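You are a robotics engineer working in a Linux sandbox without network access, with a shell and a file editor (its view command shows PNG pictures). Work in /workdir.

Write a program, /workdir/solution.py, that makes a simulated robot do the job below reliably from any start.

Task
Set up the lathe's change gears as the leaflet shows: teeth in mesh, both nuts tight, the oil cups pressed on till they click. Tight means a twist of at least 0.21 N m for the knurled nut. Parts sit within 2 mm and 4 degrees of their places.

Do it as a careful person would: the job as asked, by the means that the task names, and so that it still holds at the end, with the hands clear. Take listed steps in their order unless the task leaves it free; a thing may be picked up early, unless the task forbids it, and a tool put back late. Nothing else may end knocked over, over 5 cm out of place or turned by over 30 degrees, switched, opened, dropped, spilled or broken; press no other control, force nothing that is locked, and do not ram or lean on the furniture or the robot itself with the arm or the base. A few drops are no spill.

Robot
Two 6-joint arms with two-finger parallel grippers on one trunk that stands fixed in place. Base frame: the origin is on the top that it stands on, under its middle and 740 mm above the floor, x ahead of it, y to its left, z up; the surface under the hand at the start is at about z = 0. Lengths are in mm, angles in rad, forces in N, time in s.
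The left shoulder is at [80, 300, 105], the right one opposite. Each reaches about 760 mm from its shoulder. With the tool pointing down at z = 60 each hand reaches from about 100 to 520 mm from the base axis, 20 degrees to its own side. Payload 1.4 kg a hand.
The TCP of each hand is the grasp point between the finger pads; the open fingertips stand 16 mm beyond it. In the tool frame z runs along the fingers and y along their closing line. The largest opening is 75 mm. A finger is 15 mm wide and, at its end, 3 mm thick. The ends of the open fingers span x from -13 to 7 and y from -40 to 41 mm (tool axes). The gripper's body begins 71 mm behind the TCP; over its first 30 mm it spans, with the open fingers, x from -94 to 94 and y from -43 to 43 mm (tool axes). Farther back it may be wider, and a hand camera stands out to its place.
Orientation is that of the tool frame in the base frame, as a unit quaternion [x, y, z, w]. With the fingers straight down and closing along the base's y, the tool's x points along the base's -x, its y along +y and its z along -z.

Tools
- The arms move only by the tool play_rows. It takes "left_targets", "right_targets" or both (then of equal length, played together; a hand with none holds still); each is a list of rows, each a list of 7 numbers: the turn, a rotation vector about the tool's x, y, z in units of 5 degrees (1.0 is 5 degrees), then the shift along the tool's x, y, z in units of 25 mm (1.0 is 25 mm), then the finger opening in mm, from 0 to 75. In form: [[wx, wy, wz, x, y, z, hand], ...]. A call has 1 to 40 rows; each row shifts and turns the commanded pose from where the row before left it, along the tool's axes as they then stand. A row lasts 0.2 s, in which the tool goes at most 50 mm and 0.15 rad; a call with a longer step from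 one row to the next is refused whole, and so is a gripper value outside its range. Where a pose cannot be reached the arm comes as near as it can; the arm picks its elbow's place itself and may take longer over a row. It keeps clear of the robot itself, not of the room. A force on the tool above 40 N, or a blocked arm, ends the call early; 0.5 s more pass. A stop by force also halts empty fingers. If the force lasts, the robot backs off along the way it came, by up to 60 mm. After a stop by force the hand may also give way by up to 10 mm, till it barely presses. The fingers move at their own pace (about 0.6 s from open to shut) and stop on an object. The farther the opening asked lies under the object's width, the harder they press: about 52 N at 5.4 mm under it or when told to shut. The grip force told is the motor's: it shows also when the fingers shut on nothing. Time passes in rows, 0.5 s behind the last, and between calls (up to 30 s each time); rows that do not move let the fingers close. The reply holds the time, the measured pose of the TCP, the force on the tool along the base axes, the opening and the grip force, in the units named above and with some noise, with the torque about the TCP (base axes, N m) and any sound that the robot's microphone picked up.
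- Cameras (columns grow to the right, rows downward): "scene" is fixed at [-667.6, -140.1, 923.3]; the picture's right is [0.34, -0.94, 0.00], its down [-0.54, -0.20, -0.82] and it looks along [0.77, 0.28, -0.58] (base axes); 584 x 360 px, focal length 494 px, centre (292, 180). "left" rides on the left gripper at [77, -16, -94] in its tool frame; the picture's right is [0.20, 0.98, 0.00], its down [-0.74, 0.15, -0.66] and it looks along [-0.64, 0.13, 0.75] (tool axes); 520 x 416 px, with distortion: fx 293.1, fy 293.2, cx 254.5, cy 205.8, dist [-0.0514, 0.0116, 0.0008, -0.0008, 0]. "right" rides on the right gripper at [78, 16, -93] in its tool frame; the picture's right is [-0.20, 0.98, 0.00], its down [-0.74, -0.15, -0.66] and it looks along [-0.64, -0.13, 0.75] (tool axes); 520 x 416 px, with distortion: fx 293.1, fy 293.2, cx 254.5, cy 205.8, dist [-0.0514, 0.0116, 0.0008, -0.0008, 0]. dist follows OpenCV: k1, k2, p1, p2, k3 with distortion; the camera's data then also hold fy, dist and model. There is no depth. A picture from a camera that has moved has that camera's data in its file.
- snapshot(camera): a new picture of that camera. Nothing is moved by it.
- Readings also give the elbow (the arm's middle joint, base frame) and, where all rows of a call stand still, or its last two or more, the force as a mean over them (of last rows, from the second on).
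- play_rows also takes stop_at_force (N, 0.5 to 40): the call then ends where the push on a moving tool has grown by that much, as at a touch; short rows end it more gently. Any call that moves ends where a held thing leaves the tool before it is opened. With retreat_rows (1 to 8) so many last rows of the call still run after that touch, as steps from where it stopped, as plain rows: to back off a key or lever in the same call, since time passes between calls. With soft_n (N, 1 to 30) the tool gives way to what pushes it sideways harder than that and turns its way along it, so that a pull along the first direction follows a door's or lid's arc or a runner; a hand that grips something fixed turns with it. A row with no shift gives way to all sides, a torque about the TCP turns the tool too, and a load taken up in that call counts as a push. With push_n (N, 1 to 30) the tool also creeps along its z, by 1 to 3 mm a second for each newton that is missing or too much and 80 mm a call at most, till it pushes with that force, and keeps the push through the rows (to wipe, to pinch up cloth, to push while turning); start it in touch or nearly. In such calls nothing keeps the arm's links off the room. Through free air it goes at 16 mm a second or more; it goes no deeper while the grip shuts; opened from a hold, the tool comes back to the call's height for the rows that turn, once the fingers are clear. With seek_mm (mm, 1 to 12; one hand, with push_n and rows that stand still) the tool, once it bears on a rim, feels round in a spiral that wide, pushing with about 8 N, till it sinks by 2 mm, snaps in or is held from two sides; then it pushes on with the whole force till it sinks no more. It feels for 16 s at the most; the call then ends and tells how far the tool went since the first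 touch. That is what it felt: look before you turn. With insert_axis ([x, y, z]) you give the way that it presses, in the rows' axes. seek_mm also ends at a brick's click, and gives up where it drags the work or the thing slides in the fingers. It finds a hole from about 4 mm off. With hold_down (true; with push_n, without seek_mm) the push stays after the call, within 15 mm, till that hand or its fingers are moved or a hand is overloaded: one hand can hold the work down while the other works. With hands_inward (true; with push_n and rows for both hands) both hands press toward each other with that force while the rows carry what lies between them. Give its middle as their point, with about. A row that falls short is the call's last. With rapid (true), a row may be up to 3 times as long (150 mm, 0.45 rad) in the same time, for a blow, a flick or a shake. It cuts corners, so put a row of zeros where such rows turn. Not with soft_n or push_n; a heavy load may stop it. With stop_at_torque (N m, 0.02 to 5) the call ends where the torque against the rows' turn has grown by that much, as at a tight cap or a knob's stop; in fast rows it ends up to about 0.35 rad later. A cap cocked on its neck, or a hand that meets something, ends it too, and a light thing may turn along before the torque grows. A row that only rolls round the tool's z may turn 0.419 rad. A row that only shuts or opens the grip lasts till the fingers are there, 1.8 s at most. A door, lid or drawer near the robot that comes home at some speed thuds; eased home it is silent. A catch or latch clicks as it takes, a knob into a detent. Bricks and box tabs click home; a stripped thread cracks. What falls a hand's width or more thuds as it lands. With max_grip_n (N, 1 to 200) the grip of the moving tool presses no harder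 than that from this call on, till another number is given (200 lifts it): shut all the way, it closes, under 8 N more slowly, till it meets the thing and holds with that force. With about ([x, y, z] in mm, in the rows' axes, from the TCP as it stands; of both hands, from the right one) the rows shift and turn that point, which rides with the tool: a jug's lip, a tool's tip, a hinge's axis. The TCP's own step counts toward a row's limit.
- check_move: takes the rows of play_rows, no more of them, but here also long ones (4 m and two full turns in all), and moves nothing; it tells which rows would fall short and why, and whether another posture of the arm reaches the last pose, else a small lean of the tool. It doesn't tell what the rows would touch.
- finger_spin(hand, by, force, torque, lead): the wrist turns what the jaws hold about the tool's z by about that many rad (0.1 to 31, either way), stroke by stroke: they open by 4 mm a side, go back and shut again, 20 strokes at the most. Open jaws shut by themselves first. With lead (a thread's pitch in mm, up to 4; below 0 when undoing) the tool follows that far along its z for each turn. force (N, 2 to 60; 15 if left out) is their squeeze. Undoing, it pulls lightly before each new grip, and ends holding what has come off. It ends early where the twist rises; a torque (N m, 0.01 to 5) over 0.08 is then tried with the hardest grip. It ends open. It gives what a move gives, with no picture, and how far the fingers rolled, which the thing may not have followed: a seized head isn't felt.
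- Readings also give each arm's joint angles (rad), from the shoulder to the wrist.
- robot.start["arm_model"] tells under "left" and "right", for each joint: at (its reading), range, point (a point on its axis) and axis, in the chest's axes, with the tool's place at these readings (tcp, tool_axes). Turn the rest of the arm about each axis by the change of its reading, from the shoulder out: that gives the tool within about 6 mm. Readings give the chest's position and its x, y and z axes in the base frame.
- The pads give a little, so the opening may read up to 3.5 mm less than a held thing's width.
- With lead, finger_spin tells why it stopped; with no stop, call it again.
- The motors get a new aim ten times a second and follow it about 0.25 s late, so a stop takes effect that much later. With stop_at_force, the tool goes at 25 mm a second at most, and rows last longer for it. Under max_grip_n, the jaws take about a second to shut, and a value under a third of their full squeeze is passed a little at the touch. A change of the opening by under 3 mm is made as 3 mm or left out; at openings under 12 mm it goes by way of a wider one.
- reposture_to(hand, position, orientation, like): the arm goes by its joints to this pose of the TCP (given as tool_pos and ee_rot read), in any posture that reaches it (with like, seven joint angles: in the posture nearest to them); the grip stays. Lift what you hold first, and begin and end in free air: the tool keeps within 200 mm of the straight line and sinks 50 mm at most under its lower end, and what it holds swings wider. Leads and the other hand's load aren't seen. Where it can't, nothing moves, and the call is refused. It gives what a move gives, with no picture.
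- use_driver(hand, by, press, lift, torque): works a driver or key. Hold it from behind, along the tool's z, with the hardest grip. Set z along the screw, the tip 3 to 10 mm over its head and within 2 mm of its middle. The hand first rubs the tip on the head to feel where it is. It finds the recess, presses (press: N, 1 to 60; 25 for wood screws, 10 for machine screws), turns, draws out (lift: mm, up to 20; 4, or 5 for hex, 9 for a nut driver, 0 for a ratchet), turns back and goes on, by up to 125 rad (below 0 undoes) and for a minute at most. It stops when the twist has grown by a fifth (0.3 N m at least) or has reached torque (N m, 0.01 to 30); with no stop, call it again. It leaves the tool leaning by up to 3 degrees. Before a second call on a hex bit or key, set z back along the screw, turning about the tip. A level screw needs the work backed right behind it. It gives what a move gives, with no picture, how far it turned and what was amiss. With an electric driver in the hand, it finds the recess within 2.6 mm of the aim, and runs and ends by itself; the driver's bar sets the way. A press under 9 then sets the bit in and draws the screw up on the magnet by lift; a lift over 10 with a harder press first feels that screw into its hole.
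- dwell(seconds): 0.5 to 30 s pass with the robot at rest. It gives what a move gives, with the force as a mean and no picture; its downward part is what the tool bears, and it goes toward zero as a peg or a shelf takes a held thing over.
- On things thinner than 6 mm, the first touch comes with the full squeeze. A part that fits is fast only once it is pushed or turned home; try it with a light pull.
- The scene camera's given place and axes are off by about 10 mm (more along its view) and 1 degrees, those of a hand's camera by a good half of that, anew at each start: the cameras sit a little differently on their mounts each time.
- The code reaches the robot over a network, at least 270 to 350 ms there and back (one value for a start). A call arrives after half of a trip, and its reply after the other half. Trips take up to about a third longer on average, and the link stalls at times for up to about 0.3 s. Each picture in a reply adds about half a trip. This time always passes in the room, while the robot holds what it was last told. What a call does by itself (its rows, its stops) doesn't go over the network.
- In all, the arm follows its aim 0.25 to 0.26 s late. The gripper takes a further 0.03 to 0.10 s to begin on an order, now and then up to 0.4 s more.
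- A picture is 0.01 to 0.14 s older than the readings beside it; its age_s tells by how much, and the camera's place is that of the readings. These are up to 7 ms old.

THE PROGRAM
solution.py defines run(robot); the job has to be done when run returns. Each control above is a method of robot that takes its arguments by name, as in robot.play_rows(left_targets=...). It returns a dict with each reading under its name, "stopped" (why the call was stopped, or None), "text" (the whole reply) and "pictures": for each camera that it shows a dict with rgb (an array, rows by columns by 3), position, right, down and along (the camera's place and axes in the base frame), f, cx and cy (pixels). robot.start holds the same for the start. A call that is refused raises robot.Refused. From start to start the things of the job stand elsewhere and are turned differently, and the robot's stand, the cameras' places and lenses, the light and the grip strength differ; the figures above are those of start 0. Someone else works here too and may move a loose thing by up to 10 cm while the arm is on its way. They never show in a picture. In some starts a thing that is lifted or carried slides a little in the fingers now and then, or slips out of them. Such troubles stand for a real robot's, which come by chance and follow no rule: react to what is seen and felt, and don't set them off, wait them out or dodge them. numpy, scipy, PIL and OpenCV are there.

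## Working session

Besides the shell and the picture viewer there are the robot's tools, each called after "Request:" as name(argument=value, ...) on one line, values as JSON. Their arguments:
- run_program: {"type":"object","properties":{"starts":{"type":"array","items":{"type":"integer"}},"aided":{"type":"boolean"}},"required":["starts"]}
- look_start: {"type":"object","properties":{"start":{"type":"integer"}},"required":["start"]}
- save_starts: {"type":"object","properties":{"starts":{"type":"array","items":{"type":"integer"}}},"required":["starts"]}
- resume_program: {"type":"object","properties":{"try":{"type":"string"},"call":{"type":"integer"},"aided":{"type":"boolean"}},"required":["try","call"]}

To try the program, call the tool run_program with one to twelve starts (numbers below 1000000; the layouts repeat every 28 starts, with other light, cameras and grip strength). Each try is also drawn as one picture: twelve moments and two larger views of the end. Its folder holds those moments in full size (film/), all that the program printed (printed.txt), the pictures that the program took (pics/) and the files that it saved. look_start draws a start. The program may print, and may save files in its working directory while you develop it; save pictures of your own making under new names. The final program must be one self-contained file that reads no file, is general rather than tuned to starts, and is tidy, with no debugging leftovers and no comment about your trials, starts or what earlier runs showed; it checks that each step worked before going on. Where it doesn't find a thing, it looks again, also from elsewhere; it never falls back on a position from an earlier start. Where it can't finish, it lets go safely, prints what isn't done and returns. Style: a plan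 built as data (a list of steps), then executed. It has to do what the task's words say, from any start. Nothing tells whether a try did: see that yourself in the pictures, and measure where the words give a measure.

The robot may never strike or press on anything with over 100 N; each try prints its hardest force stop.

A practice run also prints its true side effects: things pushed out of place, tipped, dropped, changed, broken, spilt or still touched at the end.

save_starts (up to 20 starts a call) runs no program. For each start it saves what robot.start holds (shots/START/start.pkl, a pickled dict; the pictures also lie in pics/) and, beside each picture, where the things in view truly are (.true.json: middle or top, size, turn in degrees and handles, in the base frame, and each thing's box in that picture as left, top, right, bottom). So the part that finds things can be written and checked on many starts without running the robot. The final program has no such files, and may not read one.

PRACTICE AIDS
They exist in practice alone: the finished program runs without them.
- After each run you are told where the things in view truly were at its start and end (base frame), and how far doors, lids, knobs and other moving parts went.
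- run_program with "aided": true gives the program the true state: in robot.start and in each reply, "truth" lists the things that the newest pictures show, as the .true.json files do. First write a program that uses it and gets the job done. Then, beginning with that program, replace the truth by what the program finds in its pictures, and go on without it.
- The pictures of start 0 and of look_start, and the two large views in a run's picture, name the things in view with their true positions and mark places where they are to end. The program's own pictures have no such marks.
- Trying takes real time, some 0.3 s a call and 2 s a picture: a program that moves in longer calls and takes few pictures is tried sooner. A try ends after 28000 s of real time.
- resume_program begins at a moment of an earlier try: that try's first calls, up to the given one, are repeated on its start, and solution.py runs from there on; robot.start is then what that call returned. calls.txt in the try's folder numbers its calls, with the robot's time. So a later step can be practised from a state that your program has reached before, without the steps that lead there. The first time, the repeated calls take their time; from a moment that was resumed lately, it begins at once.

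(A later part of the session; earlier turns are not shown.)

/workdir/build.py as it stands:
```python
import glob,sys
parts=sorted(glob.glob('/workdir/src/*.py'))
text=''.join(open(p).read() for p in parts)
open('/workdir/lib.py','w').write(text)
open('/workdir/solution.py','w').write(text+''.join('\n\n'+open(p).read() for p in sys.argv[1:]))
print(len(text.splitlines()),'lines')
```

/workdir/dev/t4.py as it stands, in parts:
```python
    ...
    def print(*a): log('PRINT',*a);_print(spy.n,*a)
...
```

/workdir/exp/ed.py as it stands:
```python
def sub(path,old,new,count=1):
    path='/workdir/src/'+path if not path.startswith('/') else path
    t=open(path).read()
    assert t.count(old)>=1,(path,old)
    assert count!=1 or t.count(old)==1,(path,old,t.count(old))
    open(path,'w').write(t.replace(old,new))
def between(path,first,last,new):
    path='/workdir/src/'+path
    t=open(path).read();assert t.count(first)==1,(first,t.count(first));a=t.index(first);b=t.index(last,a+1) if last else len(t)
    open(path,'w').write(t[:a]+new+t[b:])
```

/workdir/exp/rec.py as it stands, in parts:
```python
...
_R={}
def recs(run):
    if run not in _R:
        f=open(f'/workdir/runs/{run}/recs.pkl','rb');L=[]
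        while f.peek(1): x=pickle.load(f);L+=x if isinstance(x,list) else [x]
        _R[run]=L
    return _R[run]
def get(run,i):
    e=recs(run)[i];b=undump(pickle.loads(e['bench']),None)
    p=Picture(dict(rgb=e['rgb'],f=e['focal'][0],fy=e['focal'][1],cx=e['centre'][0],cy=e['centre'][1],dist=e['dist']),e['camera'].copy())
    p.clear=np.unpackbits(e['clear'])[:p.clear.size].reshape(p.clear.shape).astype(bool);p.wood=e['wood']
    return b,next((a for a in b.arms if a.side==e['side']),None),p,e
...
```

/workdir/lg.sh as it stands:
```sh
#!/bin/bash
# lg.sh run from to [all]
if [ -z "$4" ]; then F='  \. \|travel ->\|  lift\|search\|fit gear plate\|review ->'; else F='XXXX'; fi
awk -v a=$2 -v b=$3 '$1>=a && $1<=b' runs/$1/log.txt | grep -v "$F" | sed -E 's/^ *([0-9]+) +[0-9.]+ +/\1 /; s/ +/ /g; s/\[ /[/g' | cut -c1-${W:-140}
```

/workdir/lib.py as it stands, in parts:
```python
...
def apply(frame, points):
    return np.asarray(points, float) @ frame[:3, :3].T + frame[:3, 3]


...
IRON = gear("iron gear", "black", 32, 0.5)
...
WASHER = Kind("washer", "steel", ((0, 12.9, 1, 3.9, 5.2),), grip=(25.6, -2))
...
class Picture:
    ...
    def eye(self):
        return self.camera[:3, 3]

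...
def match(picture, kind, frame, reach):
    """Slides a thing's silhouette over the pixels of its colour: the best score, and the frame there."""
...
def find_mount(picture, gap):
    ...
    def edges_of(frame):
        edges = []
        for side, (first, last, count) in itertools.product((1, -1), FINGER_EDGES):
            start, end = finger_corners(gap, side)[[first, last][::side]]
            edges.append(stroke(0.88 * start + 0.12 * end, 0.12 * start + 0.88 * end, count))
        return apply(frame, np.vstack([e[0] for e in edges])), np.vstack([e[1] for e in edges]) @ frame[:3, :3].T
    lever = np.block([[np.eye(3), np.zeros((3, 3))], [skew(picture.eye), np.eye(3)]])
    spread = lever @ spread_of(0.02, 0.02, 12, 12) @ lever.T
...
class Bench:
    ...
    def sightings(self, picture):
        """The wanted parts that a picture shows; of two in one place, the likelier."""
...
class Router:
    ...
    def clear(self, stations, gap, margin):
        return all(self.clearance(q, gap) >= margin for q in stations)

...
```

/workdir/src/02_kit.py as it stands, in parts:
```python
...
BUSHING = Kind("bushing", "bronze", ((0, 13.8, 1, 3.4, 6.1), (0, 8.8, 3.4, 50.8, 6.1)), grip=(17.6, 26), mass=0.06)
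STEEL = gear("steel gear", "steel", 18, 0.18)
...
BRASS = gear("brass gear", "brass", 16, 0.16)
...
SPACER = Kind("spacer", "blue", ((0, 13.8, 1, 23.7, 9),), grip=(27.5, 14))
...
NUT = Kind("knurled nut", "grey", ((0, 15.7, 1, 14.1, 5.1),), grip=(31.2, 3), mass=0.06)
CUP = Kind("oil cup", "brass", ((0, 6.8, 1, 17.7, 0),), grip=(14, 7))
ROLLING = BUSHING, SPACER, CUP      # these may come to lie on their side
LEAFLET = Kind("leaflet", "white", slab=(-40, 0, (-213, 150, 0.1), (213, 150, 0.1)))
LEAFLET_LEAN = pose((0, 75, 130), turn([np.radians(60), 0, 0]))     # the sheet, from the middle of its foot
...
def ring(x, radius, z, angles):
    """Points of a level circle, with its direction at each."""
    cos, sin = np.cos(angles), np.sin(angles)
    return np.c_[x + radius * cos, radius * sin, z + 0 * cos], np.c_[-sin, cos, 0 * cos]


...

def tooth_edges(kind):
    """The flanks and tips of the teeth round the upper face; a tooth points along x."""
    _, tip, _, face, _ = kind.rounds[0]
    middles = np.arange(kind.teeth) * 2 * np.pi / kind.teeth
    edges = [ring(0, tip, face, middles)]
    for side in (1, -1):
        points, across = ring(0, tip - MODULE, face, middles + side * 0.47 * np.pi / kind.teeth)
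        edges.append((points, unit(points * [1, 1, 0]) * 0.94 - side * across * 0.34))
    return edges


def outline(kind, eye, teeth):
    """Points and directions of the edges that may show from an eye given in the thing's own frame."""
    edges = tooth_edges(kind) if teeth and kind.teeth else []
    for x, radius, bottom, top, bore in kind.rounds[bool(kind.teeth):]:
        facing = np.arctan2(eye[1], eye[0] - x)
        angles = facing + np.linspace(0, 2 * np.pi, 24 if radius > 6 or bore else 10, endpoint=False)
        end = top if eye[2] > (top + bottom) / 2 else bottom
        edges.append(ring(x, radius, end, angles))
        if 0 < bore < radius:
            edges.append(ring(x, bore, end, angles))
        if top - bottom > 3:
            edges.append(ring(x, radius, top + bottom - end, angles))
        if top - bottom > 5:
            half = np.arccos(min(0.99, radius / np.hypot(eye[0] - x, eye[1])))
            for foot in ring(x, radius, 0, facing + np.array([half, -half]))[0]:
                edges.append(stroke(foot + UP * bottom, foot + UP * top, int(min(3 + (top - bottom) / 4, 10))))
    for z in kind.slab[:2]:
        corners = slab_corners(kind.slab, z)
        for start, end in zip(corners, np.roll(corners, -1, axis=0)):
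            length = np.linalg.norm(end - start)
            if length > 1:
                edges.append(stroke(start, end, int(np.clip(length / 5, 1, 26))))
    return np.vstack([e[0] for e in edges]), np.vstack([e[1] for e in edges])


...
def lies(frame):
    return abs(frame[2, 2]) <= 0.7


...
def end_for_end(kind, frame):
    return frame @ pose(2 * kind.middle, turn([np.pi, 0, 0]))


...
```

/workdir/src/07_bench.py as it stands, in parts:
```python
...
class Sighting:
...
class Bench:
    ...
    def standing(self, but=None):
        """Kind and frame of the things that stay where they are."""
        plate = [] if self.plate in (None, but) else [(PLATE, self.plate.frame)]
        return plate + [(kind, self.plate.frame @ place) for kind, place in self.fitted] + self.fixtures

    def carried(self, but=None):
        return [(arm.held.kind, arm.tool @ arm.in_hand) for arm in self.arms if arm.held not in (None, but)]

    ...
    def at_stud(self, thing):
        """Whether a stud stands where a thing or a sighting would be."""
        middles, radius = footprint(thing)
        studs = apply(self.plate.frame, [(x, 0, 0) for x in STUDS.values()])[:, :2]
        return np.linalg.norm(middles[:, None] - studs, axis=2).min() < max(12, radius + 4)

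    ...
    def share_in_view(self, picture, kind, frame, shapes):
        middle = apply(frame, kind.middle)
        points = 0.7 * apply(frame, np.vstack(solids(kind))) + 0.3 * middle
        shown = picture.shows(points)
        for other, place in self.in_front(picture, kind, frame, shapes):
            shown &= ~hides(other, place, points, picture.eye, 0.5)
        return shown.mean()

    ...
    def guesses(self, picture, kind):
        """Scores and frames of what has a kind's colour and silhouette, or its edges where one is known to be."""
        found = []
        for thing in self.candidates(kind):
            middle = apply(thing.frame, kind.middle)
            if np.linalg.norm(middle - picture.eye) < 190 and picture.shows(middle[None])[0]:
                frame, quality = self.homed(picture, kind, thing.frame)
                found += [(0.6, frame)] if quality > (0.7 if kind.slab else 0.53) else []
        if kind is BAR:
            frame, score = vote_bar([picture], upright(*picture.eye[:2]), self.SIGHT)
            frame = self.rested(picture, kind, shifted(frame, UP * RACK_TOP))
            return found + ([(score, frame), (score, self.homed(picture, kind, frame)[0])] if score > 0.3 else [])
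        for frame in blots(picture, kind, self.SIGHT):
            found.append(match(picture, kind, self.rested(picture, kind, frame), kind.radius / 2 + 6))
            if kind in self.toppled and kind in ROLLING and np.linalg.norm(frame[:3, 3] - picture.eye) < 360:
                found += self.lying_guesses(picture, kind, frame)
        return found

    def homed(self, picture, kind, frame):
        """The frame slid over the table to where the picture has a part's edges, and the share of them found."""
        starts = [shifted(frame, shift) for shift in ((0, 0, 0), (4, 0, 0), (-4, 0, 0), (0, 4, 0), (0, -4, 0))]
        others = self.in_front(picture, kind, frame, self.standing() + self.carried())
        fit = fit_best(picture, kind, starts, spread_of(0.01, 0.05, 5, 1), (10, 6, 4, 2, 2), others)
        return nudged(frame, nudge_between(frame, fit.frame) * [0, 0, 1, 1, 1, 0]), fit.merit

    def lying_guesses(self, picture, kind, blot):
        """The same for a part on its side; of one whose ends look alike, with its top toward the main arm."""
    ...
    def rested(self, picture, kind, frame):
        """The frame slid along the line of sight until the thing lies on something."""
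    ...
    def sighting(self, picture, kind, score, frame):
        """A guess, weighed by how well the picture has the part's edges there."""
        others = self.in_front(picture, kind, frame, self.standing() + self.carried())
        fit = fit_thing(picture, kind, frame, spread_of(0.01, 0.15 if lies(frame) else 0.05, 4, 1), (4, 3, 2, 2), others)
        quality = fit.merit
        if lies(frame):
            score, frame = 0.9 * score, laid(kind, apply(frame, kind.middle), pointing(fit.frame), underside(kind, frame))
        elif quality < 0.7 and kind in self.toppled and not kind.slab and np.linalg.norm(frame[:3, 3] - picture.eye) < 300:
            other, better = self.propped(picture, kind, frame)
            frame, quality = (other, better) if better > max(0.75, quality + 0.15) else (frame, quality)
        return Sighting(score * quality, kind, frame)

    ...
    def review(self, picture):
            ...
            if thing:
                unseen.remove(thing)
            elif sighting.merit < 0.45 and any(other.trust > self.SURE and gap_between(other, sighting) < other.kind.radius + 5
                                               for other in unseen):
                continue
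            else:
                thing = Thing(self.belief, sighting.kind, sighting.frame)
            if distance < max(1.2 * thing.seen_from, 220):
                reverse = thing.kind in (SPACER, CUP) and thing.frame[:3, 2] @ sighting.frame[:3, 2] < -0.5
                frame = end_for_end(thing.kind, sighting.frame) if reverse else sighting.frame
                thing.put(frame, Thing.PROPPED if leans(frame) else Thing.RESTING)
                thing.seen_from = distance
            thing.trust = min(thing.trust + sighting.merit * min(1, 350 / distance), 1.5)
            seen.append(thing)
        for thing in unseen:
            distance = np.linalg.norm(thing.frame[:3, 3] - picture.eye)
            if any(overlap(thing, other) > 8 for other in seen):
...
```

View /workdir/view/r.png

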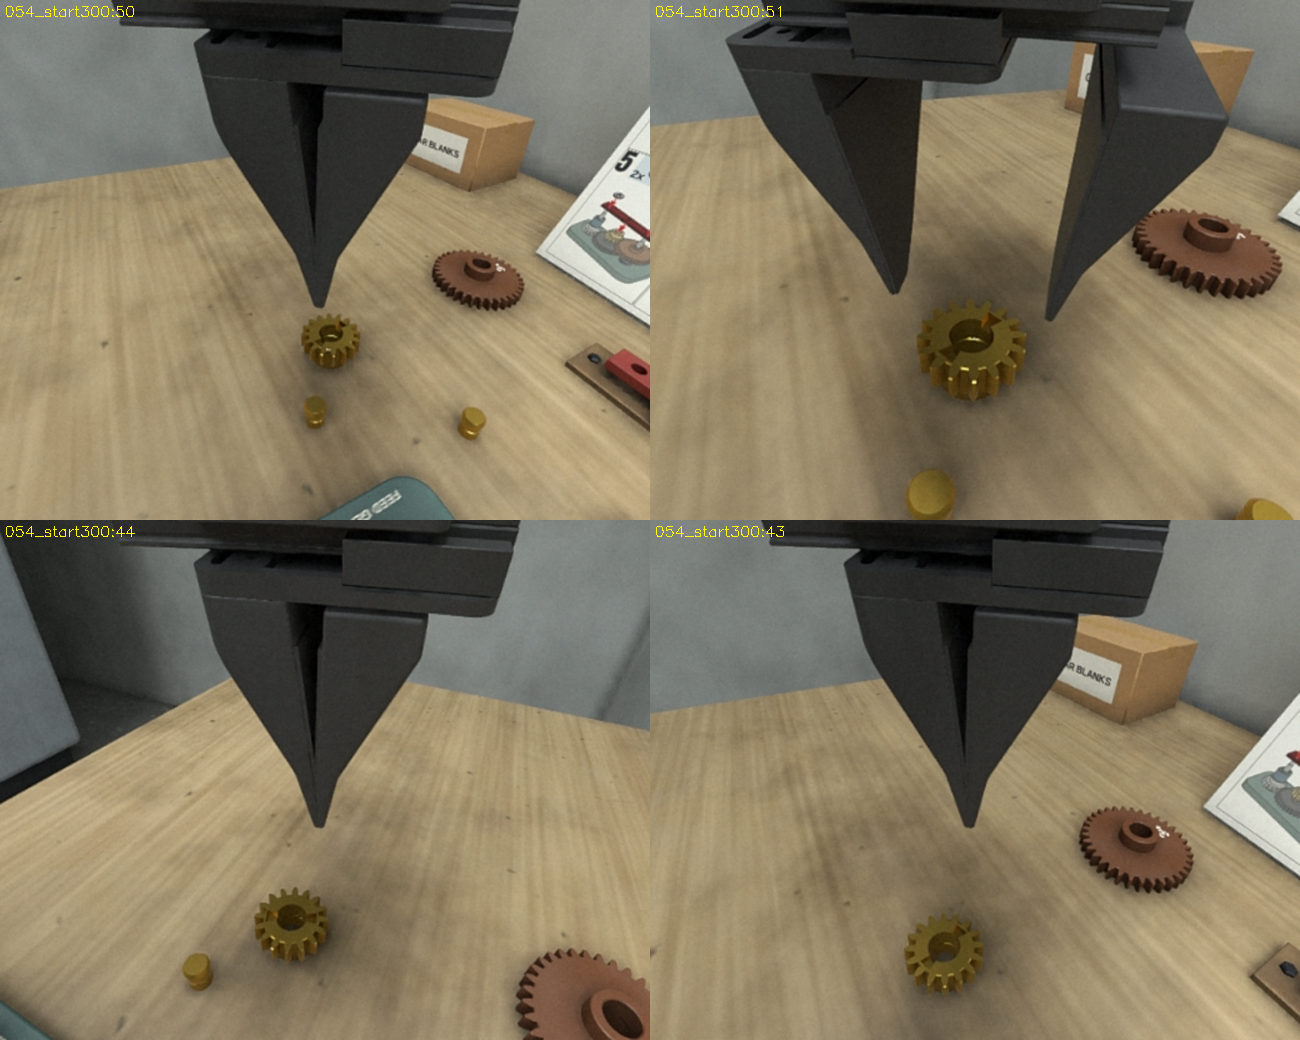

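```bash
cd /workdir; cat src/08_route.py src/04_room.py
```

```text
# ---------------------------------------------------------------- ways through the room

class Router:
    """Finds clear ways for one arm among the things as they now stand."""

    LEVEL = 118.0       # nothing but the leaflet and the robot stands as high
    # Ways to get up there within the arm's reach: lean outward (rad) and shift outward (mm).
    EXITS = ((0, 0), (0.15, 0), (0, -50), (0.3, 0), (0, 50), (0.15, -110), (0.5, 0), (0.15, 90), (0.3, -200), (0.4, 130))

    def __init__(self, bench, arm, but=None, alone=False):
        self.arm = arm
        blocks = [block for shape in bench.shapes(but) for block in blocks_of(*shape)]
        for other in bench.arms:
            blocks += [] if other is arm else stand_blocks(other) + ([] if alone else other.blocks())
        if bench.rack is not None:      # the wall behind the leaflet
            blocks.append((bench.rack @ pose((0, 400, 400)), (2000, 100, 400, 0)))
        self.room, self.body = Room(blocks), Room(stand_blocks(arm) + TRUNK)
        self.doubt = 0 if arm.practised else 12

    def clearance(self, q, gap, loaded=True):
        """How far the arm keeps from the things, the table and the robot's own keep-out zone."""
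        balls = self.arm.balls(q, gap, loaded)
        wide = placed(self.arm.chain.forward(q), hand_balls(75, np.sign(self.arm.mount[1, 3])))
        large = balls[balls[:, 3] > 5]
        return min(self.room.clearance(balls), (large[:, 2] - large[:, 3]).min() + 6, self.body.clearance(wide) + 5)

    def clear(self, stations, gap, margin):
        return all(self.clearance(q, gap) >= margin for q in stations)

    def lowest(self, q, gap):
        balls = self.arm.balls(q, gap)
        return (balls[:, 2] - balls[:, 3]).min()

    def exits(self, q, gap):
        """Up to three clear ways from q to the travelling level, the plainest first."""
        arm, tool, found = self.arm, self.arm.tool_at(q), []
        rise = self.LEVEL + self.doubt - self.lowest(q, gap)
        if rise < 3:
            return [[q]]
        margin = min(5, self.clearance(q, gap) - 1)
        outward, knee = direction(arm.bearing(tool[:3, 3])), shifted(tool, UP * min(rise / 2, 15))
        for lean, shift in self.EXITS:
            top = nudged(tool, np.r_[np.cross(outward, UP) * lean, outward * shift + UP * (rise + 30 * lean)])
            if arm.within_reach(top) is not None:
                with contextlib.suppress(Failure):
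                    way = [q] + (arm.line(knee, tool) if arm.within_reach(knee) is not None else [])
                    way += arm.line(top, arm.tool_at(way[-1]))
                    if self.clear(way[1:], gap, margin):
                        found.append(way)
            if len(found) == 3:
                break
        return found

    def crossing(self, stations, gap):
        """Whether the joints may sweep from station to station at the travelling level."""
        margin = min(10 + self.doubt, self.clearance(stations[0], gap) - 1, self.clearance(stations[-1], gap) - 1)
        for start, end in zip(stations, stations[1:]):
            count = int(np.abs((end - start) * [500, 400, 300, 200, 200, 120]).max() / 20) + 1
            for q in np.linspace(start, end, count + 1)[1:]:
                if self.clearance(q, gap) < margin or self.lowest(q, gap) < self.LEVEL - 10:
                    return False
        return True

    def detours(self, start, end):
        """Stations between two others: none, or with the hand drawn in and up."""
        yield []
        for radius, z, tilt in ((210, 200, 0.35), (155, 190, 0.2), (150, 175, 0.05)):
            for shares in ((0.5,), (0, 1)):
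                bearings = [self.arm.chain.signs[0] * (start[0] + (end[0] - start[0]) * share) for share in shares]
                stations = [self.arm.within_reach(lookout(self.arm, bearing, radius, z, tilt)) for bearing in bearings]
                yield stations if all(q is not None for q in stations) else []

    def route(self, goal, gap):
        """Stations from where the arm is to the goal; None if there is no clear way."""
        arm, end = self.arm, self.arm.tool_at(goal)
        if np.linalg.norm((end - arm.tool)[:2, 3]) < 50 and np.abs(goal - arm.q).max() < 0.7:
            with contextlib.suppress(Failure):
                way = arm.line(end)
                if self.clear(way, gap, min(5, self.clearance(arm.q, gap) - 1, self.clearance(goal, gap) - 1)):
                    return way
        ways = list(itertools.product(self.exits(arm.q, gap), self.exits(goal, gap)))
        for choices in zip(*(self.detours(out[-1], back[-1]) for out, back in ways)):
            for (out, back), vias in zip(ways, choices):
                if self.crossing([out[-1], *vias, back[-1]], gap):
                    return out[1:] + vias + back[::-1]
        return None

    def travel(self, tools, margin=4.0, opening=None):
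        """Goes to the first of these poses that has a clear way to it; tells whether one had.

        If an opening is given, the fingers widen to it as they set out, or narrow to it once they are there.
        """
        arm = self.arm
        gaps = [arm.gap] if opening is None else np.unique(np.linspace(opening, max(arm.gap, opening), 4))
        for tool in tools:
            goal = arm.within_reach(tool)
            if goal is not None and all(self.clearance(goal, gap) >= margin + self.doubt for gap in gaps):
                way = self.route(goal, gaps[-1])
                if way:
                    arm.opening = max(arm.opening, opening or 0.0)
                    arm.go(way, then_open=None if opening == arm.opening else opening)
                    return True
        return False


def stand_blocks(arm):
    foot = arm.chain.base * [1, 1, 0]
    return [(pose(foot + UP * 75), (0, 0, 75, 63)), (pose(foot + UP * 4), (38, 105, 4, 0))]


TRUNK = [(pose(UP * 75), (0, 0, 75, 42))]


def views(arm, point, distance, turns=(0, 0.4, -0.4, 0.8, -0.8, 1.3, -1.3), tilts=(0.22, 0.05, 0.45, 0.7, 0.95, -0.25)):
    """Poses from which the hand's camera sees a point in front of its fingers."""
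    for turned, tilt in sorted(itertools.product(turns, tilts),
                               key=lambda pair: turns.index(pair[0]) + tilts.index(pair[1])):
        axes = hand_axes(arm.bearing(point) + turned, tilt)
        yield pose(point - axes[:, 2] * distance, axes)


def lookout(arm, bearing, radius, z, tilt):
    return pose(arm.chain.base * [1, 1, 0] + direction(bearing) * radius + UP * z, hand_axes(bearing, tilt))


# ---------------------------------------------------------------- room to move

def balls_along(start, end, radius):
    """A row of overlapping balls: x, y, z, radius."""
    count = int(np.linalg.norm(np.subtract(end, start)) / (1.3 * radius)) + 2
    return np.c_[np.linspace(start, end, count), np.full(count, radius)]


# Sections of a finger: z, half thickness, far edge, near edge.
FINGER_SECTIONS = ((14, 1.8, -7, 7), (8, 2.3, -12, 8), (1, 2.7, -18, 9), (-7, 3.2, -24, 9), (-16, 4.5, -31, 9),
                   (-27, 6.5, -39, 9), (-40, 9, -49, 10), (-60, 13, -95, 10))
FINGER_BALLS = np.vstack([balls_along((far + half, half, z), (near - half, half, z), half)
                          for z, half, far, near in FINGER_SECTIONS])
BODY_BALLS = np.vstack([balls_along((-74, y, -92), (-5, y, -92), 23) for y in (-21, 21)]
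                       + [balls_along((-44, 0, -115), (-44, 0, -185), 31)])
CAMERA_BALLS = np.vstack([[(85, 16, -103, 21)], balls_along((0, 0, -125), (72, 14, -118), 13)])


def hand_balls(gap, camera_side):
    """The hand in its own frame. Parts far from the fingertips are less sure, and so made larger."""
    finger = FINGER_BALLS + [0, gap / 2, 0, 0]
    balls = np.vstack([finger, finger * [1, -1, 1, 1], BODY_BALLS, CAMERA_BALLS * [1, camera_side, 1, 1]])
    balls[:, 3] += 0.05 * (14 - balls[:, 2])
    return balls


def placed(frame, balls):
    return np.c_[apply(frame, balls[:, :3]), balls[:, 3]]


@functools.cache
def thing_balls(kind):
    points = outline(kind, UP * 1000, teeth=False)[0][::2] if kind.slab else np.vstack(solids(kind))
    return np.c_[points, np.full(len(points), 2.0)]


def blocks_of(kind, frame):
    """A thing as rounded blocks: the frame of the middle, then three half sides and the corner radius."""
    blocks = [(frame @ pose((x, 0, (top + bottom) / 2)), (0, 0, (top - bottom) / 2, radius))
              for x, radius, bottom, top, _ in kind.rounds if top > bottom]
    if kind.slab:
        bottom, top, (_, _, corner), (length, width, _) = kind.slab
        blocks.append((frame @ pose(UP * (top + bottom) / 2), (length - corner, width - corner, (top - bottom) / 2, corner)))
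    return blocks


def rod(start, end, radius):
    """A round block from one point to another."""
    way = np.subtract(end, start)
    axes = Rotation.align_vectors([way], [UP])[0].as_matrix()
    return pose(np.add(start, end) / 2, axes), (0, 0, np.linalg.norm(way) / 2 + radius / 3, radius)


class Room:
    """Blocks to keep away from."""

    def __init__(self, blocks):
        self.inward = np.array([inverse(frame)[:3] for frame, _ in blocks])
        self.sizes = np.array([size for _, size in blocks], float)

    def clearance(self, balls):
        """The least distance between the balls and the blocks."""
        local = self.inward[:, :, :3] @ balls[:, :3].T + self.inward[:, :, 3:]
        beyond = np.abs(local) - self.sizes[:, :3, None]
        sideways = np.hypot(*np.maximum(beyond[:, :2], 0).swapaxes(0, 1)) - self.sizes[:, 3:]
        return (np.hypot(np.maximum(sideways, 0), np.maximum(beyond[:, 2], 0)) - balls[:, 3]).min()
```

```bash
cd /workdir && grep -h "left the tool" runs/05[34]_*/log.txt runs/04[689]_*/log.txt | grep "  \. " | sed -E 's/^ *([0-9]+) +[0-9.]+ +/\1 /; s/ +/ /g; s/\{[^}]*\}//; s/F\[.*stopped//; s/\(.*//' ; W=150 ./lg.sh 054_start281 60 100 a | grep "approach ->\|take_hold ->\|left the tool; the commanded *$\|review\|measure_held\|set_down ->" | cut -c1-150
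```

```text
258 . 17  l [480.4 311. 154. ] h0.00 t-0.25 gap 0.0  in row 6 
110 . 3 l [314.6 409.7 60.2] h0.00 t-0.23 gap 0.0  in row 3 
262 . 3 l [480. 120. 67.5] h1.13 t-0.23 gap 0.0  in row 3 
449 . 5 l [350.1 132.9 142.8] h0.36 t-0.28 gap 0.0  in row 5 
66 . 16  l [481.9 370.7 165.4] h-0.00 t-0.36 gap 0.0  in row 7 
87 . 28  l [439.7 438. 134.3] h-1.11 t-0.79 gap 0.0  in row 6 
97 . 3 l [494.1 397.9 46.3] h0.64 t-0.22 gap 20.5  in row 3 
181 . 25  l [352.1 301.5 57.9] h-0.00 t-0.80 gap 0.0  in row 26 
389 . 17  l [573.6 257.7 65.1] h0.00 t-0.36 gap 0.0  in row 1 
63 . 14  l [261.7 295.1 148.7] h-1.24 t-0.22 gap 0.0  in row 5 
214 . 19  l [475. 343.9 207.6] h0.13 t-0.45 gap 0.0  in row 10 
144 . 14 l [218. 12.7 137.4] h-0.00 t-0.26 gap 0.0  in row 4 
52 . 21 l [473.4 498.6 171.7] h0.00 t-0.38 gap 0.0  in row 6 
294 . 3 l [475.7 110.4 69.4] h1.16 t-0.23 gap 0.0  in row 3 
163 . 17 l [198.1 -17.6 147.8] h0.00 t-0.23 gap 0.0  in row 9 
269 . 16 l [301.9 73.8 151.5] h0.01 t-0.22 gap 0.0  in row 8 
42 . 3 l [565.8 180. 69.4] h-0.00 t-0.34 gap 0.0  in row 3 
137 . 3 l [313.1 408. 62.2] h-0.00 t-0.24 gap 0.0  in row 3 
286 . 5 l [246.3 106.9 112.6] h0.03 t-0.26 gap 0.0  in row 5 
420 . 27 l [381.8 297.4 114.6] h0.00 t-0.25 gap 0.0  in row 4 
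465 . 11 l [243.3 111.6 115.3] h-1.56 t-0.22 gap 0.0  in row 6 
272 . 3 l [475.2 112.9 69.1] h1.16 t-0.23 gap 0.0  in row 3 
608 . 17 l [338.2 146. 145.8] h-1.31 t-0.16 gap 0.0  in row 8 
164 . 23 l [143.4 158.4 190.2] h-0.01 t-0.20 gap 0.0  in row 16 
61 review -> fibe(578,258)1.5 bras(524,457)1.5 bush(488,395)1.5 bush(696,240)0.4
61 approach -> left tilt 0.22 spare 24 
64 take_hold -> in_hand [7. -0. 41.6] tilt 0.217 side 0.000
68 review -> fibe(574,260)1.5 oil (432,313)1.5 bras(524,457)1.5 bush[L2.4](473,410)0.6 bush(699,242)0.8
70 review -> bush[N13](688,240)1.5
72 review -> bush[N13](688,240)1.5 fibe(577,259)1.5
74 review -> bush[N13](688,240)1.5 fibe(577,259)1.5 bush(749,294)0.3 bras(524,457)1.5
76 review -> bush[N13](688,240)1.5 bush(700,233)0.4 fibe(573,257)1.5 bush(724,206)0.3 bras(902,-2)0.1
78 review -> bras(522,459)1.5 oil (432,314)1.5 stee(378,433)1.5 bush[L2.4](474,410)1.0
79 approach -> left tilt 0.8 spare 24 [L2.4] 
85 take_hold -> in_hand [-28.1 -0. 32. ] tilt -0.869 side 0.000
91 review -> bush[L-0.7](479,414)0.7 oil (432,314)1.5 bras(522,459)1.5 stee(378,433)1.5
93 review -> bras(523,458)1.5 stee(378,433)1.5 bush[L-0.7](479,415)1.2
93 approach -> left tilt 0.22 spare 24 [L-0.7] ENDS
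96 take_hold -> in_hand [-0.9 25.3 3.4] tilt -2.922 side -0.995
97 . 3 l [494.1 397.9 46.3] h0.64 t-0.22 gap 20.5 F[-1.1 -0.6 -3. ] tz -0.01 stopped in row 3 (left hand): the held thing left the tool; the commanded
```

```bash
cd /workdir && sed -n 110,200p src/02_kit.py; sed -n 75,149p src/09_survey.py; cat src/05_belief.py | sed -n 28,47p
```

```text
        edges.append(ring(x, radius, end, angles))
        if 0 < bore < radius:
            edges.append(ring(x, bore, end, angles))
        if top - bottom > 3:
            edges.append(ring(x, radius, top + bottom - end, angles))
        if top - bottom > 5:
            half = np.arccos(min(0.99, radius / np.hypot(eye[0] - x, eye[1])))
            for foot in ring(x, radius, 0, facing + np.array([half, -half]))[0]:
                edges.append(stroke(foot + UP * bottom, foot + UP * top, int(min(3 + (top - bottom) / 4, 10))))
    for z in kind.slab[:2]:
        corners = slab_corners(kind.slab, z)
        for start, end in zip(corners, np.roll(corners, -1, axis=0)):
            length = np.linalg.norm(end - start)
            if length > 1:
                edges.append(stroke(start, end, int(np.clip(length / 5, 1, 26))))
    return np.vstack([e[0] for e in edges]), np.vstack([e[1] for e in edges])


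@functools.cache
def solids(kind):
    """Clouds of points whose hulls make up the thing."""
    angles = np.linspace(0, 2 * np.pi, 16, endpoint=False)
    clouds = [np.vstack([slab_corners(kind.slab, z) for z in kind.slab[:2]])] if kind.slab else []
    for number, (x, radius, bottom, top, _) in enumerate(() if kind.slab else kind.rounds):
        radius -= 1.5 * bool(kind.teeth and not number)
        clouds.append(np.vstack([ring(x, radius, z, angles)[0] for z in (bottom, top)]))
    return clouds


def stands(frame):
    return frame[2, 2] > 0.7


def lies(frame):
    return abs(frame[2, 2]) <= 0.7


def leans(frame):
    return 0.7 < frame[2, 2] < 0.99


def pointing(frame):
    """The direction in which the top of a lying or leaning part points."""
    return np.arctan2(frame[1, 2], frame[0, 2])


def underside(kind, frame):
    """The height of a part's lowest point."""
    return apply(frame, np.vstack(solids(kind)))[:, 2].min() - max(frame[2, 2], 0)


def laid(kind, middle, heading, level=0.0):
    """A round part lying on a level, with its middle over a point and its top toward a heading."""
    droop = (kind.rounds[0][1] - kind.rounds[-1][1]) / kind.height
    frame = pose(middle, turn(UP * heading) @ turn([0, np.pi / 2 + droop, 0])) @ pose(-kind.middle)
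    return shifted(frame, UP * (level - underside(kind, frame)))


def end_for_end(kind, frame):
    return frame @ pose(2 * kind.middle, turn([np.pi, 0, 0]))


def crossing(starts, ways, low, high):
    """The stretch of each ray (0 at its start, 1 at its end) that lies between two levels."""
    ways = np.where(np.abs(ways) < 1e-6, 1e-6, ways)
    first, second = (low - starts) / ways, (high - starts) / ways
    return np.maximum(np.minimum(first, second), 0), np.minimum(np.maximum(first, second), 1)


def hides(kind, frame, points, eye, slack):
    """Which points the thing hides from the eye, when grown by slack."""
    starts, eye = apply(inverse(frame), points), apply(inverse(frame), eye)
    ways, hidden = eye - starts, np.zeros(len(points), bool)
    for number, (x, radius, bottom, top, _) in enumerate(kind.rounds):
        radius -= 2.25 * MODULE * bool(kind.teeth and not number and slack < 0)
        enter, leave = crossing(starts[:, 2], ways[:, 2], bottom - min(slack, 0), top + slack)
        flat, level = starts[:, :2] - [x, 0], ways[:, :2]
        nearest = np.clip(-(flat * level).sum(1) / ((level ** 2).sum(1) + 1e-9), enter, leave)
        hidden |= (leave > enter) & (top > bottom) & (
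            np.linalg.norm(flat + nearest[:, None] * level, axis=1) < radius + slack)
    if kind.slab:
        enter, leave = crossing(starts[:, 2], ways[:, 2], kind.slab[0] - min(slack, 0), kind.slab[1] + slack)
        corners = slab_corners(kind.slab, 0)
        outward = unit(np.cross(np.roll(corners, -1, axis=0) - corners, UP))
        enters, leaves = crossing(starts @ outward.T, ways @ outward.T, -1e4, (corners * outward).sum(1) + slack)
        hidden |= np.minimum(leave, leaves.min(1)) > np.maximum(enter, enters.max(1))
    return hidden
    return picture, bench.review(picture)


def sweep(arm, radius, tilt, bearings):
    """For each bearing, poses that look outward over the table."""
    for bearing in bearings:
        yield arm, [lookout(arm, bearing * inward(arm), radius + farther, z, tilt + lean)
                    for z in (155, 180) for farther in (0, 40, -60, -110) for lean in (0, 0.15, 0.3)]


def near_sweep(arm, shift=0.0):
    return sweep(arm, 130, 0.02, np.array((-0.7, -0.1, 0.5, 1.1, 1.7, 2.2, 2.6)) + shift)


def survey(bench):
    """Finds the plate, the rack and the leaflet, and the parts that lie near."""
    for arm in bench.arms:
        if not any(arm.find_mount(data) for data in itertools.chain([bench.robot.start["pictures"][arm.side]],
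                                                                    (arm.snapshot() for _ in range(2)))):
            print(f"The {arm.side} fingers do not show well in their camera.")
    pictures = find_plate(bench)
    for arm, poses in near_sweep(bench.main):
        if Router(bench, arm).travel(poses):
            pictures.append(bench.look(arm))
            bench.measure_plate(arm, pictures[-1])
    if not find_rack_and_leaflet(bench, pictures):
        raise Failure("the tie bar was not found on its rack")
    for picture in pictures:
        bench.review(picture)
    take_turn(bench, bench.helper)
    for picture in practise(bench, bench.helper):
        bench.review(picture)


def visit(bench, arm, poses):
    """Looks round from the first of these poses that the arm can get to."""
    take_turn(bench, arm)
    if Router(bench, arm).travel(poses, opening=0):
        look_round(bench, arm)


def search_places(bench):
    """Arms, each with poses to look from, that together cover the table; other poses after each search in vain."""
    main, helper, shift = bench.main, bench.helper, wrap(0.19 * bench.searches, 0.5)
    bearings = np.array((1.9, 1.4, 0.9, 0.4, -0.1, -0.6)) + shift
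    yield from sweep(main, 300, 0.25, bearings)
    yield from near_sweep(helper, shift)
    yield from near_sweep(main, shift)
    for point in apply(bench.plate.frame, [(x, y, 0) for x in (-110, 0, 110) for y in (-75, 75)]):
        turned = 0.7 * np.sign(wrap(main.bearing(bench.plate.frame[:3, 3]) - main.bearing(point))) + 2 * shift
        yield main, views(main, point, 140, turns=(turned, turned / 2, 0), tilts=(-0.1, 0.1, 0.3, 0.5, 0.7))
    yield from sweep(main, 440, 0.55, bearings[1:] + 0.2)
    yield from sweep(helper, 300, 0.25, bearings[:4])


def look_everywhere(bench, kind, besides=()):
    """Looks over the table until a part of a kind is known, besides some; tells whether one is."""
    for arm, poses in search_places(bench):
        if not set(bench.candidates(kind)) - set(besides):
            visit(bench, arm, poses)
    return bool(set(bench.candidates(kind)) - set(besides))


def search(bench, kind):
    """The parts of a kind. Looks round where one went missing, and everywhere if none is known."""
    main, point, bench.last_known = bench.main, bench.last_known, None
    enough = min(len(bench.candidates(kind, bench.SURE)) + 1, bench.wanted.count(kind))
    for turned in () if point is None else (0, 0.9, -0.9):
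        if len(bench.candidates(kind, bench.SURE)) < enough:
            visit(bench, main, views(main, point, 150, turns=(turned, turned / 2)))
    if not look_everywhere(bench, kind):
        bench.toppled.add(kind)
        bench.searches += 1
        raise Failure(f"no {kind.name} was found")
    return bench.candidates(kind)

class Thing:
    """A thing on the table, in a hand or on the plate."""

    RESTING = (0.003, 0.003, 0.2, 20, 20, 0.3)
    PROPPED = (0.04, 0.04, 0.2, 20, 20, 1.0)
    UNSURE = (0.003, 0.003, 0.3, 50, 50, 0.3)

    def __init__(self, belief, kind, frame, sigmas=RESTING):
        self.belief, self.kind, self.anchor = belief, kind, frame
        self.trust, self.seen_from, self.tried = 0.0, np.inf, []
        self.slot = belief.add(sigmas)

    @property
    def frame(self):
        return nudged(self.anchor, self.belief.mean[self.slot])

    def put(self, frame, sigmas=RESTING):
        self.anchor = frame
        self.belief.forget(self.slot, sigmas)
```

```bash
cd /workdir && grep -n "^def \|^class " src/03_picture.py; sed -n '/^def fit_thing/,/^def find_mount/p' src/03_picture.py | head -150
```

```text
23:def tints(rgb):
28:def disc(width):
32:def camera_of(data):
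38:class Picture:
146:def match(picture, kind, frame, reach):
174:def coloured(picture, kind, frame):
180:def blots(picture, kind, reach):
190:def vote(pictures, colour, inside, outside, around, reaches):
213:def grid(xs, ys, z):
217:def vote_plate(pictures, around, reach):
223:def vote_bar(pictures, around, reach):
229:def vote_leaflet(pictures, around):
236:def nudged(frame, twist):
241:def nudge_between(first, second):
246:class Fit:
260:def fit_edges(picture, edges_of, frame, spread, reaches, brighter=False):
284:def fit_thing(picture, kind, frame, spread, reaches, others=(), teeth=False, shows=None):
296:def fit_best(picture, kind, starts, spread, reaches, others=(), shows=None):
309:def fit_leaning(picture, kind, frames, others):
316:def spread_of(lean, yaw, level, height):
327:def finger_corners(gap, side):
331:def find_mount(picture, gap):
347:def mask_hand(picture, tool, gap):
353:def before_fingers(points, eye, gap):
def fit_thing(picture, kind, frame, spread, reaches, others=(), teeth=False, shows=None):
    """Fits a thing's outline, less what it, the hand and the others (kind, frame) hide."""
    def edges_of(frame):
        points, directions = outline(kind, apply(inverse(frame), picture.eye), teeth)
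        points, directions = apply(frame, points), directions @ frame[:3, :3].T
        shown = (shows or picture.shows)(points) & ~hides(kind, frame, points, picture.eye, -0.1)
        for other, place in others:
            shown[shown] = ~hides(other, place, points[shown], picture.eye, 1.0)
        return points[shown], directions[shown]
    return fit_edges(picture, edges_of, frame, spread, reaches)


def fit_best(picture, kind, starts, spread, reaches, others=(), shows=None):
    """The best fit of a thing from several starting frames; a gear's teeth are fitted last."""
    def best(starts, spread, reaches, teeth):
        fits = [fit_thing(picture, kind, start, spread, reaches, others, teeth, shows) for start in starts]
        return max(fits, key=lambda fit: fit.quality * fit.count / (fit.count + 10))
    fit = best(starts, spread, reaches, False)
    if not kind.teeth:
        return fit
    spin = np.r_[fit.frame[:3, 2], 0, 0, 0] * 0.1
    phases = [fit.frame @ upright(0, 0, 0, phase * 2 * np.pi / kind.teeth) for phase in np.arange(-3, 3) / 6]
    return best(phases, spread + np.outer(spin, spin), (5, 4, 3, 2, 2), True)


def fit_leaning(picture, kind, frames, others):
    """The best fit of a round part that may lean any way, from near some upright frames."""
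    leans = [pose(kind.middle, turn(direction(way) * 0.25)) @ pose(-kind.middle) for way in np.arange(6) * np.pi / 3]
    starts = [frame @ lean for frame, lean in itertools.product(frames, leans)]
    return fit_best(picture, kind, starts, spread_of(0.12, 0.01, 2.5, 3), (10, 6, 4, 3, 2, 2), others)


def spread_of(lean, yaw, level, height):
    return np.diag(np.array([lean, lean, yaw, level, level, height]) ** 2)


# ---------------------------------------------------------------- the hand in its own camera

FINGER = np.array([(8.2, 2.3, 15.8), (9.1, 6.7, -12.9), (10, 20.7, -48.8), (10, 24, -75), (-46, 0, -75),
                   (-46.3, 1.4, -35.6), (-5.9, -0.3, 14.1), (6.5, 0, 16.2)])
FINGER_EDGES = ((0, 1, 10), (1, 2, 12), (7, 0, 2), (5, 6, 16), (6, 7, 4))


def finger_corners(gap, side):
    return (FINGER + [0, gap / 2, 0]) * [1, side, 1]


def find_mount(picture, gap):
```

```bash
cd /workdir && cat > /tmp/e2.py <<'EOF'
import sys; sys.path.insert(0,'exp')
from ed import *
sub('02_kit.py','''ROLLING = BUSHING, SPACER, CUP      # these may come to lie on their side
''','''ROLLING = BUSHING, SPACER, NUT, CUP     # these may come to lie on their side
OVERTURNING = STEEL, BRASS              # and these on their hub
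''')
sub('02_kit.py','''def tooth_edges(kind):
    """The flanks and tips of the teeth round the upper face; a tooth points along x."""
    _, tip, _, face, _ = kind.rounds[0]
    middles =''','''def tooth_edges(kind, face):
    """The flanks and tips of the teeth round the face at this height; a tooth points along x."""
    tip, middles = kind.radius,''')
sub('02_kit.py','''    edges = tooth_edges(kind) if teeth and kind.teeth else []
''','''    edges = []
    if kind.teeth:
        face = kind.rounds[0][2 if eye[2] < 0 else 3]
        edges += tooth_edges(kind, face) if teeth else []
        edges += [ring(0, kind.rounds[1][4], face, np.arange(24) * np.pi / 12)] if eye[2] < 0 else []
''')
sub('02_kit.py','''def leans(frame):''','''def overturned(frame):
    return frame[2, 2] < -0.7


def leans(frame):''')
sub('07_bench.py','''            if kind in self.toppled and kind in ROLLING and np.linalg.norm(frame[:3, 3] - picture.eye) < 360:
                found += self.lying_guesses(picture, kind, frame)
''','''            if kind in self.toppled and np.linalg.norm(frame[:3, 3] - picture.eye) < 360:
                if kind in ROLLING:
                    found += self.lying_guesses(picture, kind, frame)
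                elif kind in OVERTURNING:
                    found.append(match(picture, kind, self.rested(picture, kind, end_for_end(kind, frame)), kind.radius / 2 + 6))
''')
sub('07_bench.py','''        elif quality < 0.7 and kind in self.toppled and not kind.slab''','''        elif kind.teeth and overturned(frame):
            frame, quality = self.homed(picture, kind, frame)
            quality *= quality > 0.55
        elif quality < 0.7 and kind in self.toppled and not kind.slab''')
sub('07_bench.py','thing.kind in (SPACER, CUP) and','thing.kind in (SPACER, NUT, CUP) and')
EOF
python /tmp/e2.py && python build.py && cat > exp/t_over.py <<'EOF'
from rec import *
def show(run,idx,kinds):
    for i in idx:
        b,arm,p,e=get(run,i)
        if arm is None: continue
        b.toppled|=set(kinds);out=[]
        solid=b.standing()+b.carried()
        for kind in kinds:
            if kind not in b.wanted: continue
            S=[b.sighting(p,kind,s,f) for s,f in b.guesses(p,kind) if s>.3 and not b.at_stud(Sighting(s,kind,f)) and b.share_in_view(p,kind,f,solid)>.6]
            S=sorted([s for s in S if s.merit>.2],key=lambda s:-s.merit)[:3]
            out+=[f"{s.kind.name[:3]}{'V' if overturned(s.frame) else 'L' if lies(s.frame) else 'N' if leans(s.frame) else ''}({s.frame[0,3]:.0f},{s.frame[1,3]:.0f}){s.merit:.2f}d{np.linalg.norm(s.frame[:3,3]-p.eye):.0f}" for s in S]
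        if out: print(i,*out)
if __name__=='__main__':
    show('054_start300',range(43,66),[BRASS])
EOF
cd exp && OMP_NUM_THREADS=1 python t_over.py
```

```text
2500 lines
43 braV(450,351)0.72d226 bra(455,353)0.21d250
44 braV(450,349)0.72d235 bra(451,353)0.31d257
45 braV(451,349)0.82d227
49 braV(451,352)0.73d331 bra(455,355)0.28d350
50 braV(451,350)0.70d282 bra(456,352)0.35d303
51 braV(449,350)0.57d152
52 braV(450,350)0.76d235
53 braV(450,349)0.75d235
54 braV(451,349)0.75d236 bra(456,346)0.23d259
58 braV(451,352)0.72d330 bra(456,354)0.24d348
59 braV(451,350)0.74d283 bra(457,351)0.27d305
60 braV(451,350)0.71d302 bra(457,350)0.24d323
61 braV(450,349)0.60d151
62 braV(451,349)0.72d238 bra(456,351)0.24d261
63 braV(450,348)0.74d235 bra(452,353)0.27d257
64 braV(451,349)0.73d236
```

```bash
cd /workdir/exp && cat > t_over2.py <<'EOF'
from rec import *
import rec,collections
tot=collections.Counter()
for run in sys.argv[1:]:
    R=recs(run)
    for i in range(10,len(R)):
        b,arm,p,e=get(run,i)
        if arm is None or b.rack is None: continue
        b.toppled|={BRASS,STEEL,NUT};b.wanted=[k for k in b.wanted if k in(BRASS,STEEL,NUT,CUP,WASHER,IRON)]
        if not b.wanted: continue
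        for s in b.sightings(p):
            if s.kind not in(BRASS,STEEL,NUT): continue
            st='V' if overturned(s.frame) else 'L' if lies(s.frame) else 'N' if leans(s.frame) else 'U'
            tot[s.kind.name,st]+=1
            if st in 'VL':
                c=apply(s.frame,s.kind.middle);t=min(e['truth'],key=lambda t:np.linalg.norm(np.array(t['centre'])-c))
                print(run[4:],i,s.kind.name,st,f'{s.merit:.2f} d{np.linalg.norm(c-p.eye):.0f}',c,t['name'],round(np.linalg.norm(np.array(t['centre'])-c)),flush=True)
    rec._R.clear()
print(sorted(tot.items()))
EOF
(OMP_NUM_THREADS=1 timeout 550 python t_over2.py 053_start10 053_start21 053_start58 053_start63 > /tmp/a.txt 2>&1 &
OMP_NUM_THREADS=1 timeout 550 python t_over2.py 053_start17 053_start27 053_start67 053_start75 > /tmp/b.txt 2>&1; wait); head -24 /tmp/a.txt; tail -1 /tmp/a.txt;  head -24 /tmp/b.txt; tail -1 /tmp/b.txt; wc -l /tmp/a.txt /tmp/b.txt
```

```text
[(('brass gear', 'U'), 55), (('knurled nut', 'U'), 37), (('steel gear', 'U'), 28)]
[(('brass gear', 'U'), 55), (('knurled nut', 'U'), 37), (('steel gear', 'U'), 28)]
start27 17 brass gear V 0.53 d367 [226.4 354.8  11.8] small brass gear 12
[(('brass gear', 'U'), 43), (('brass gear', 'V'), 1), (('knurled nut', 'N'), 1), (('knurled nut', 'U'), 64), (('steel gear', 'U'), 28)]
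[(('brass gear', 'U'), 43), (('brass gear', 'V'), 1), (('knurled nut', 'N'), 1), (('knurled nut', 'U'), 64), (('steel gear', 'U'), 28)]
  1 /tmp/a.txt
  2 /tmp/b.txt
  3 total
```

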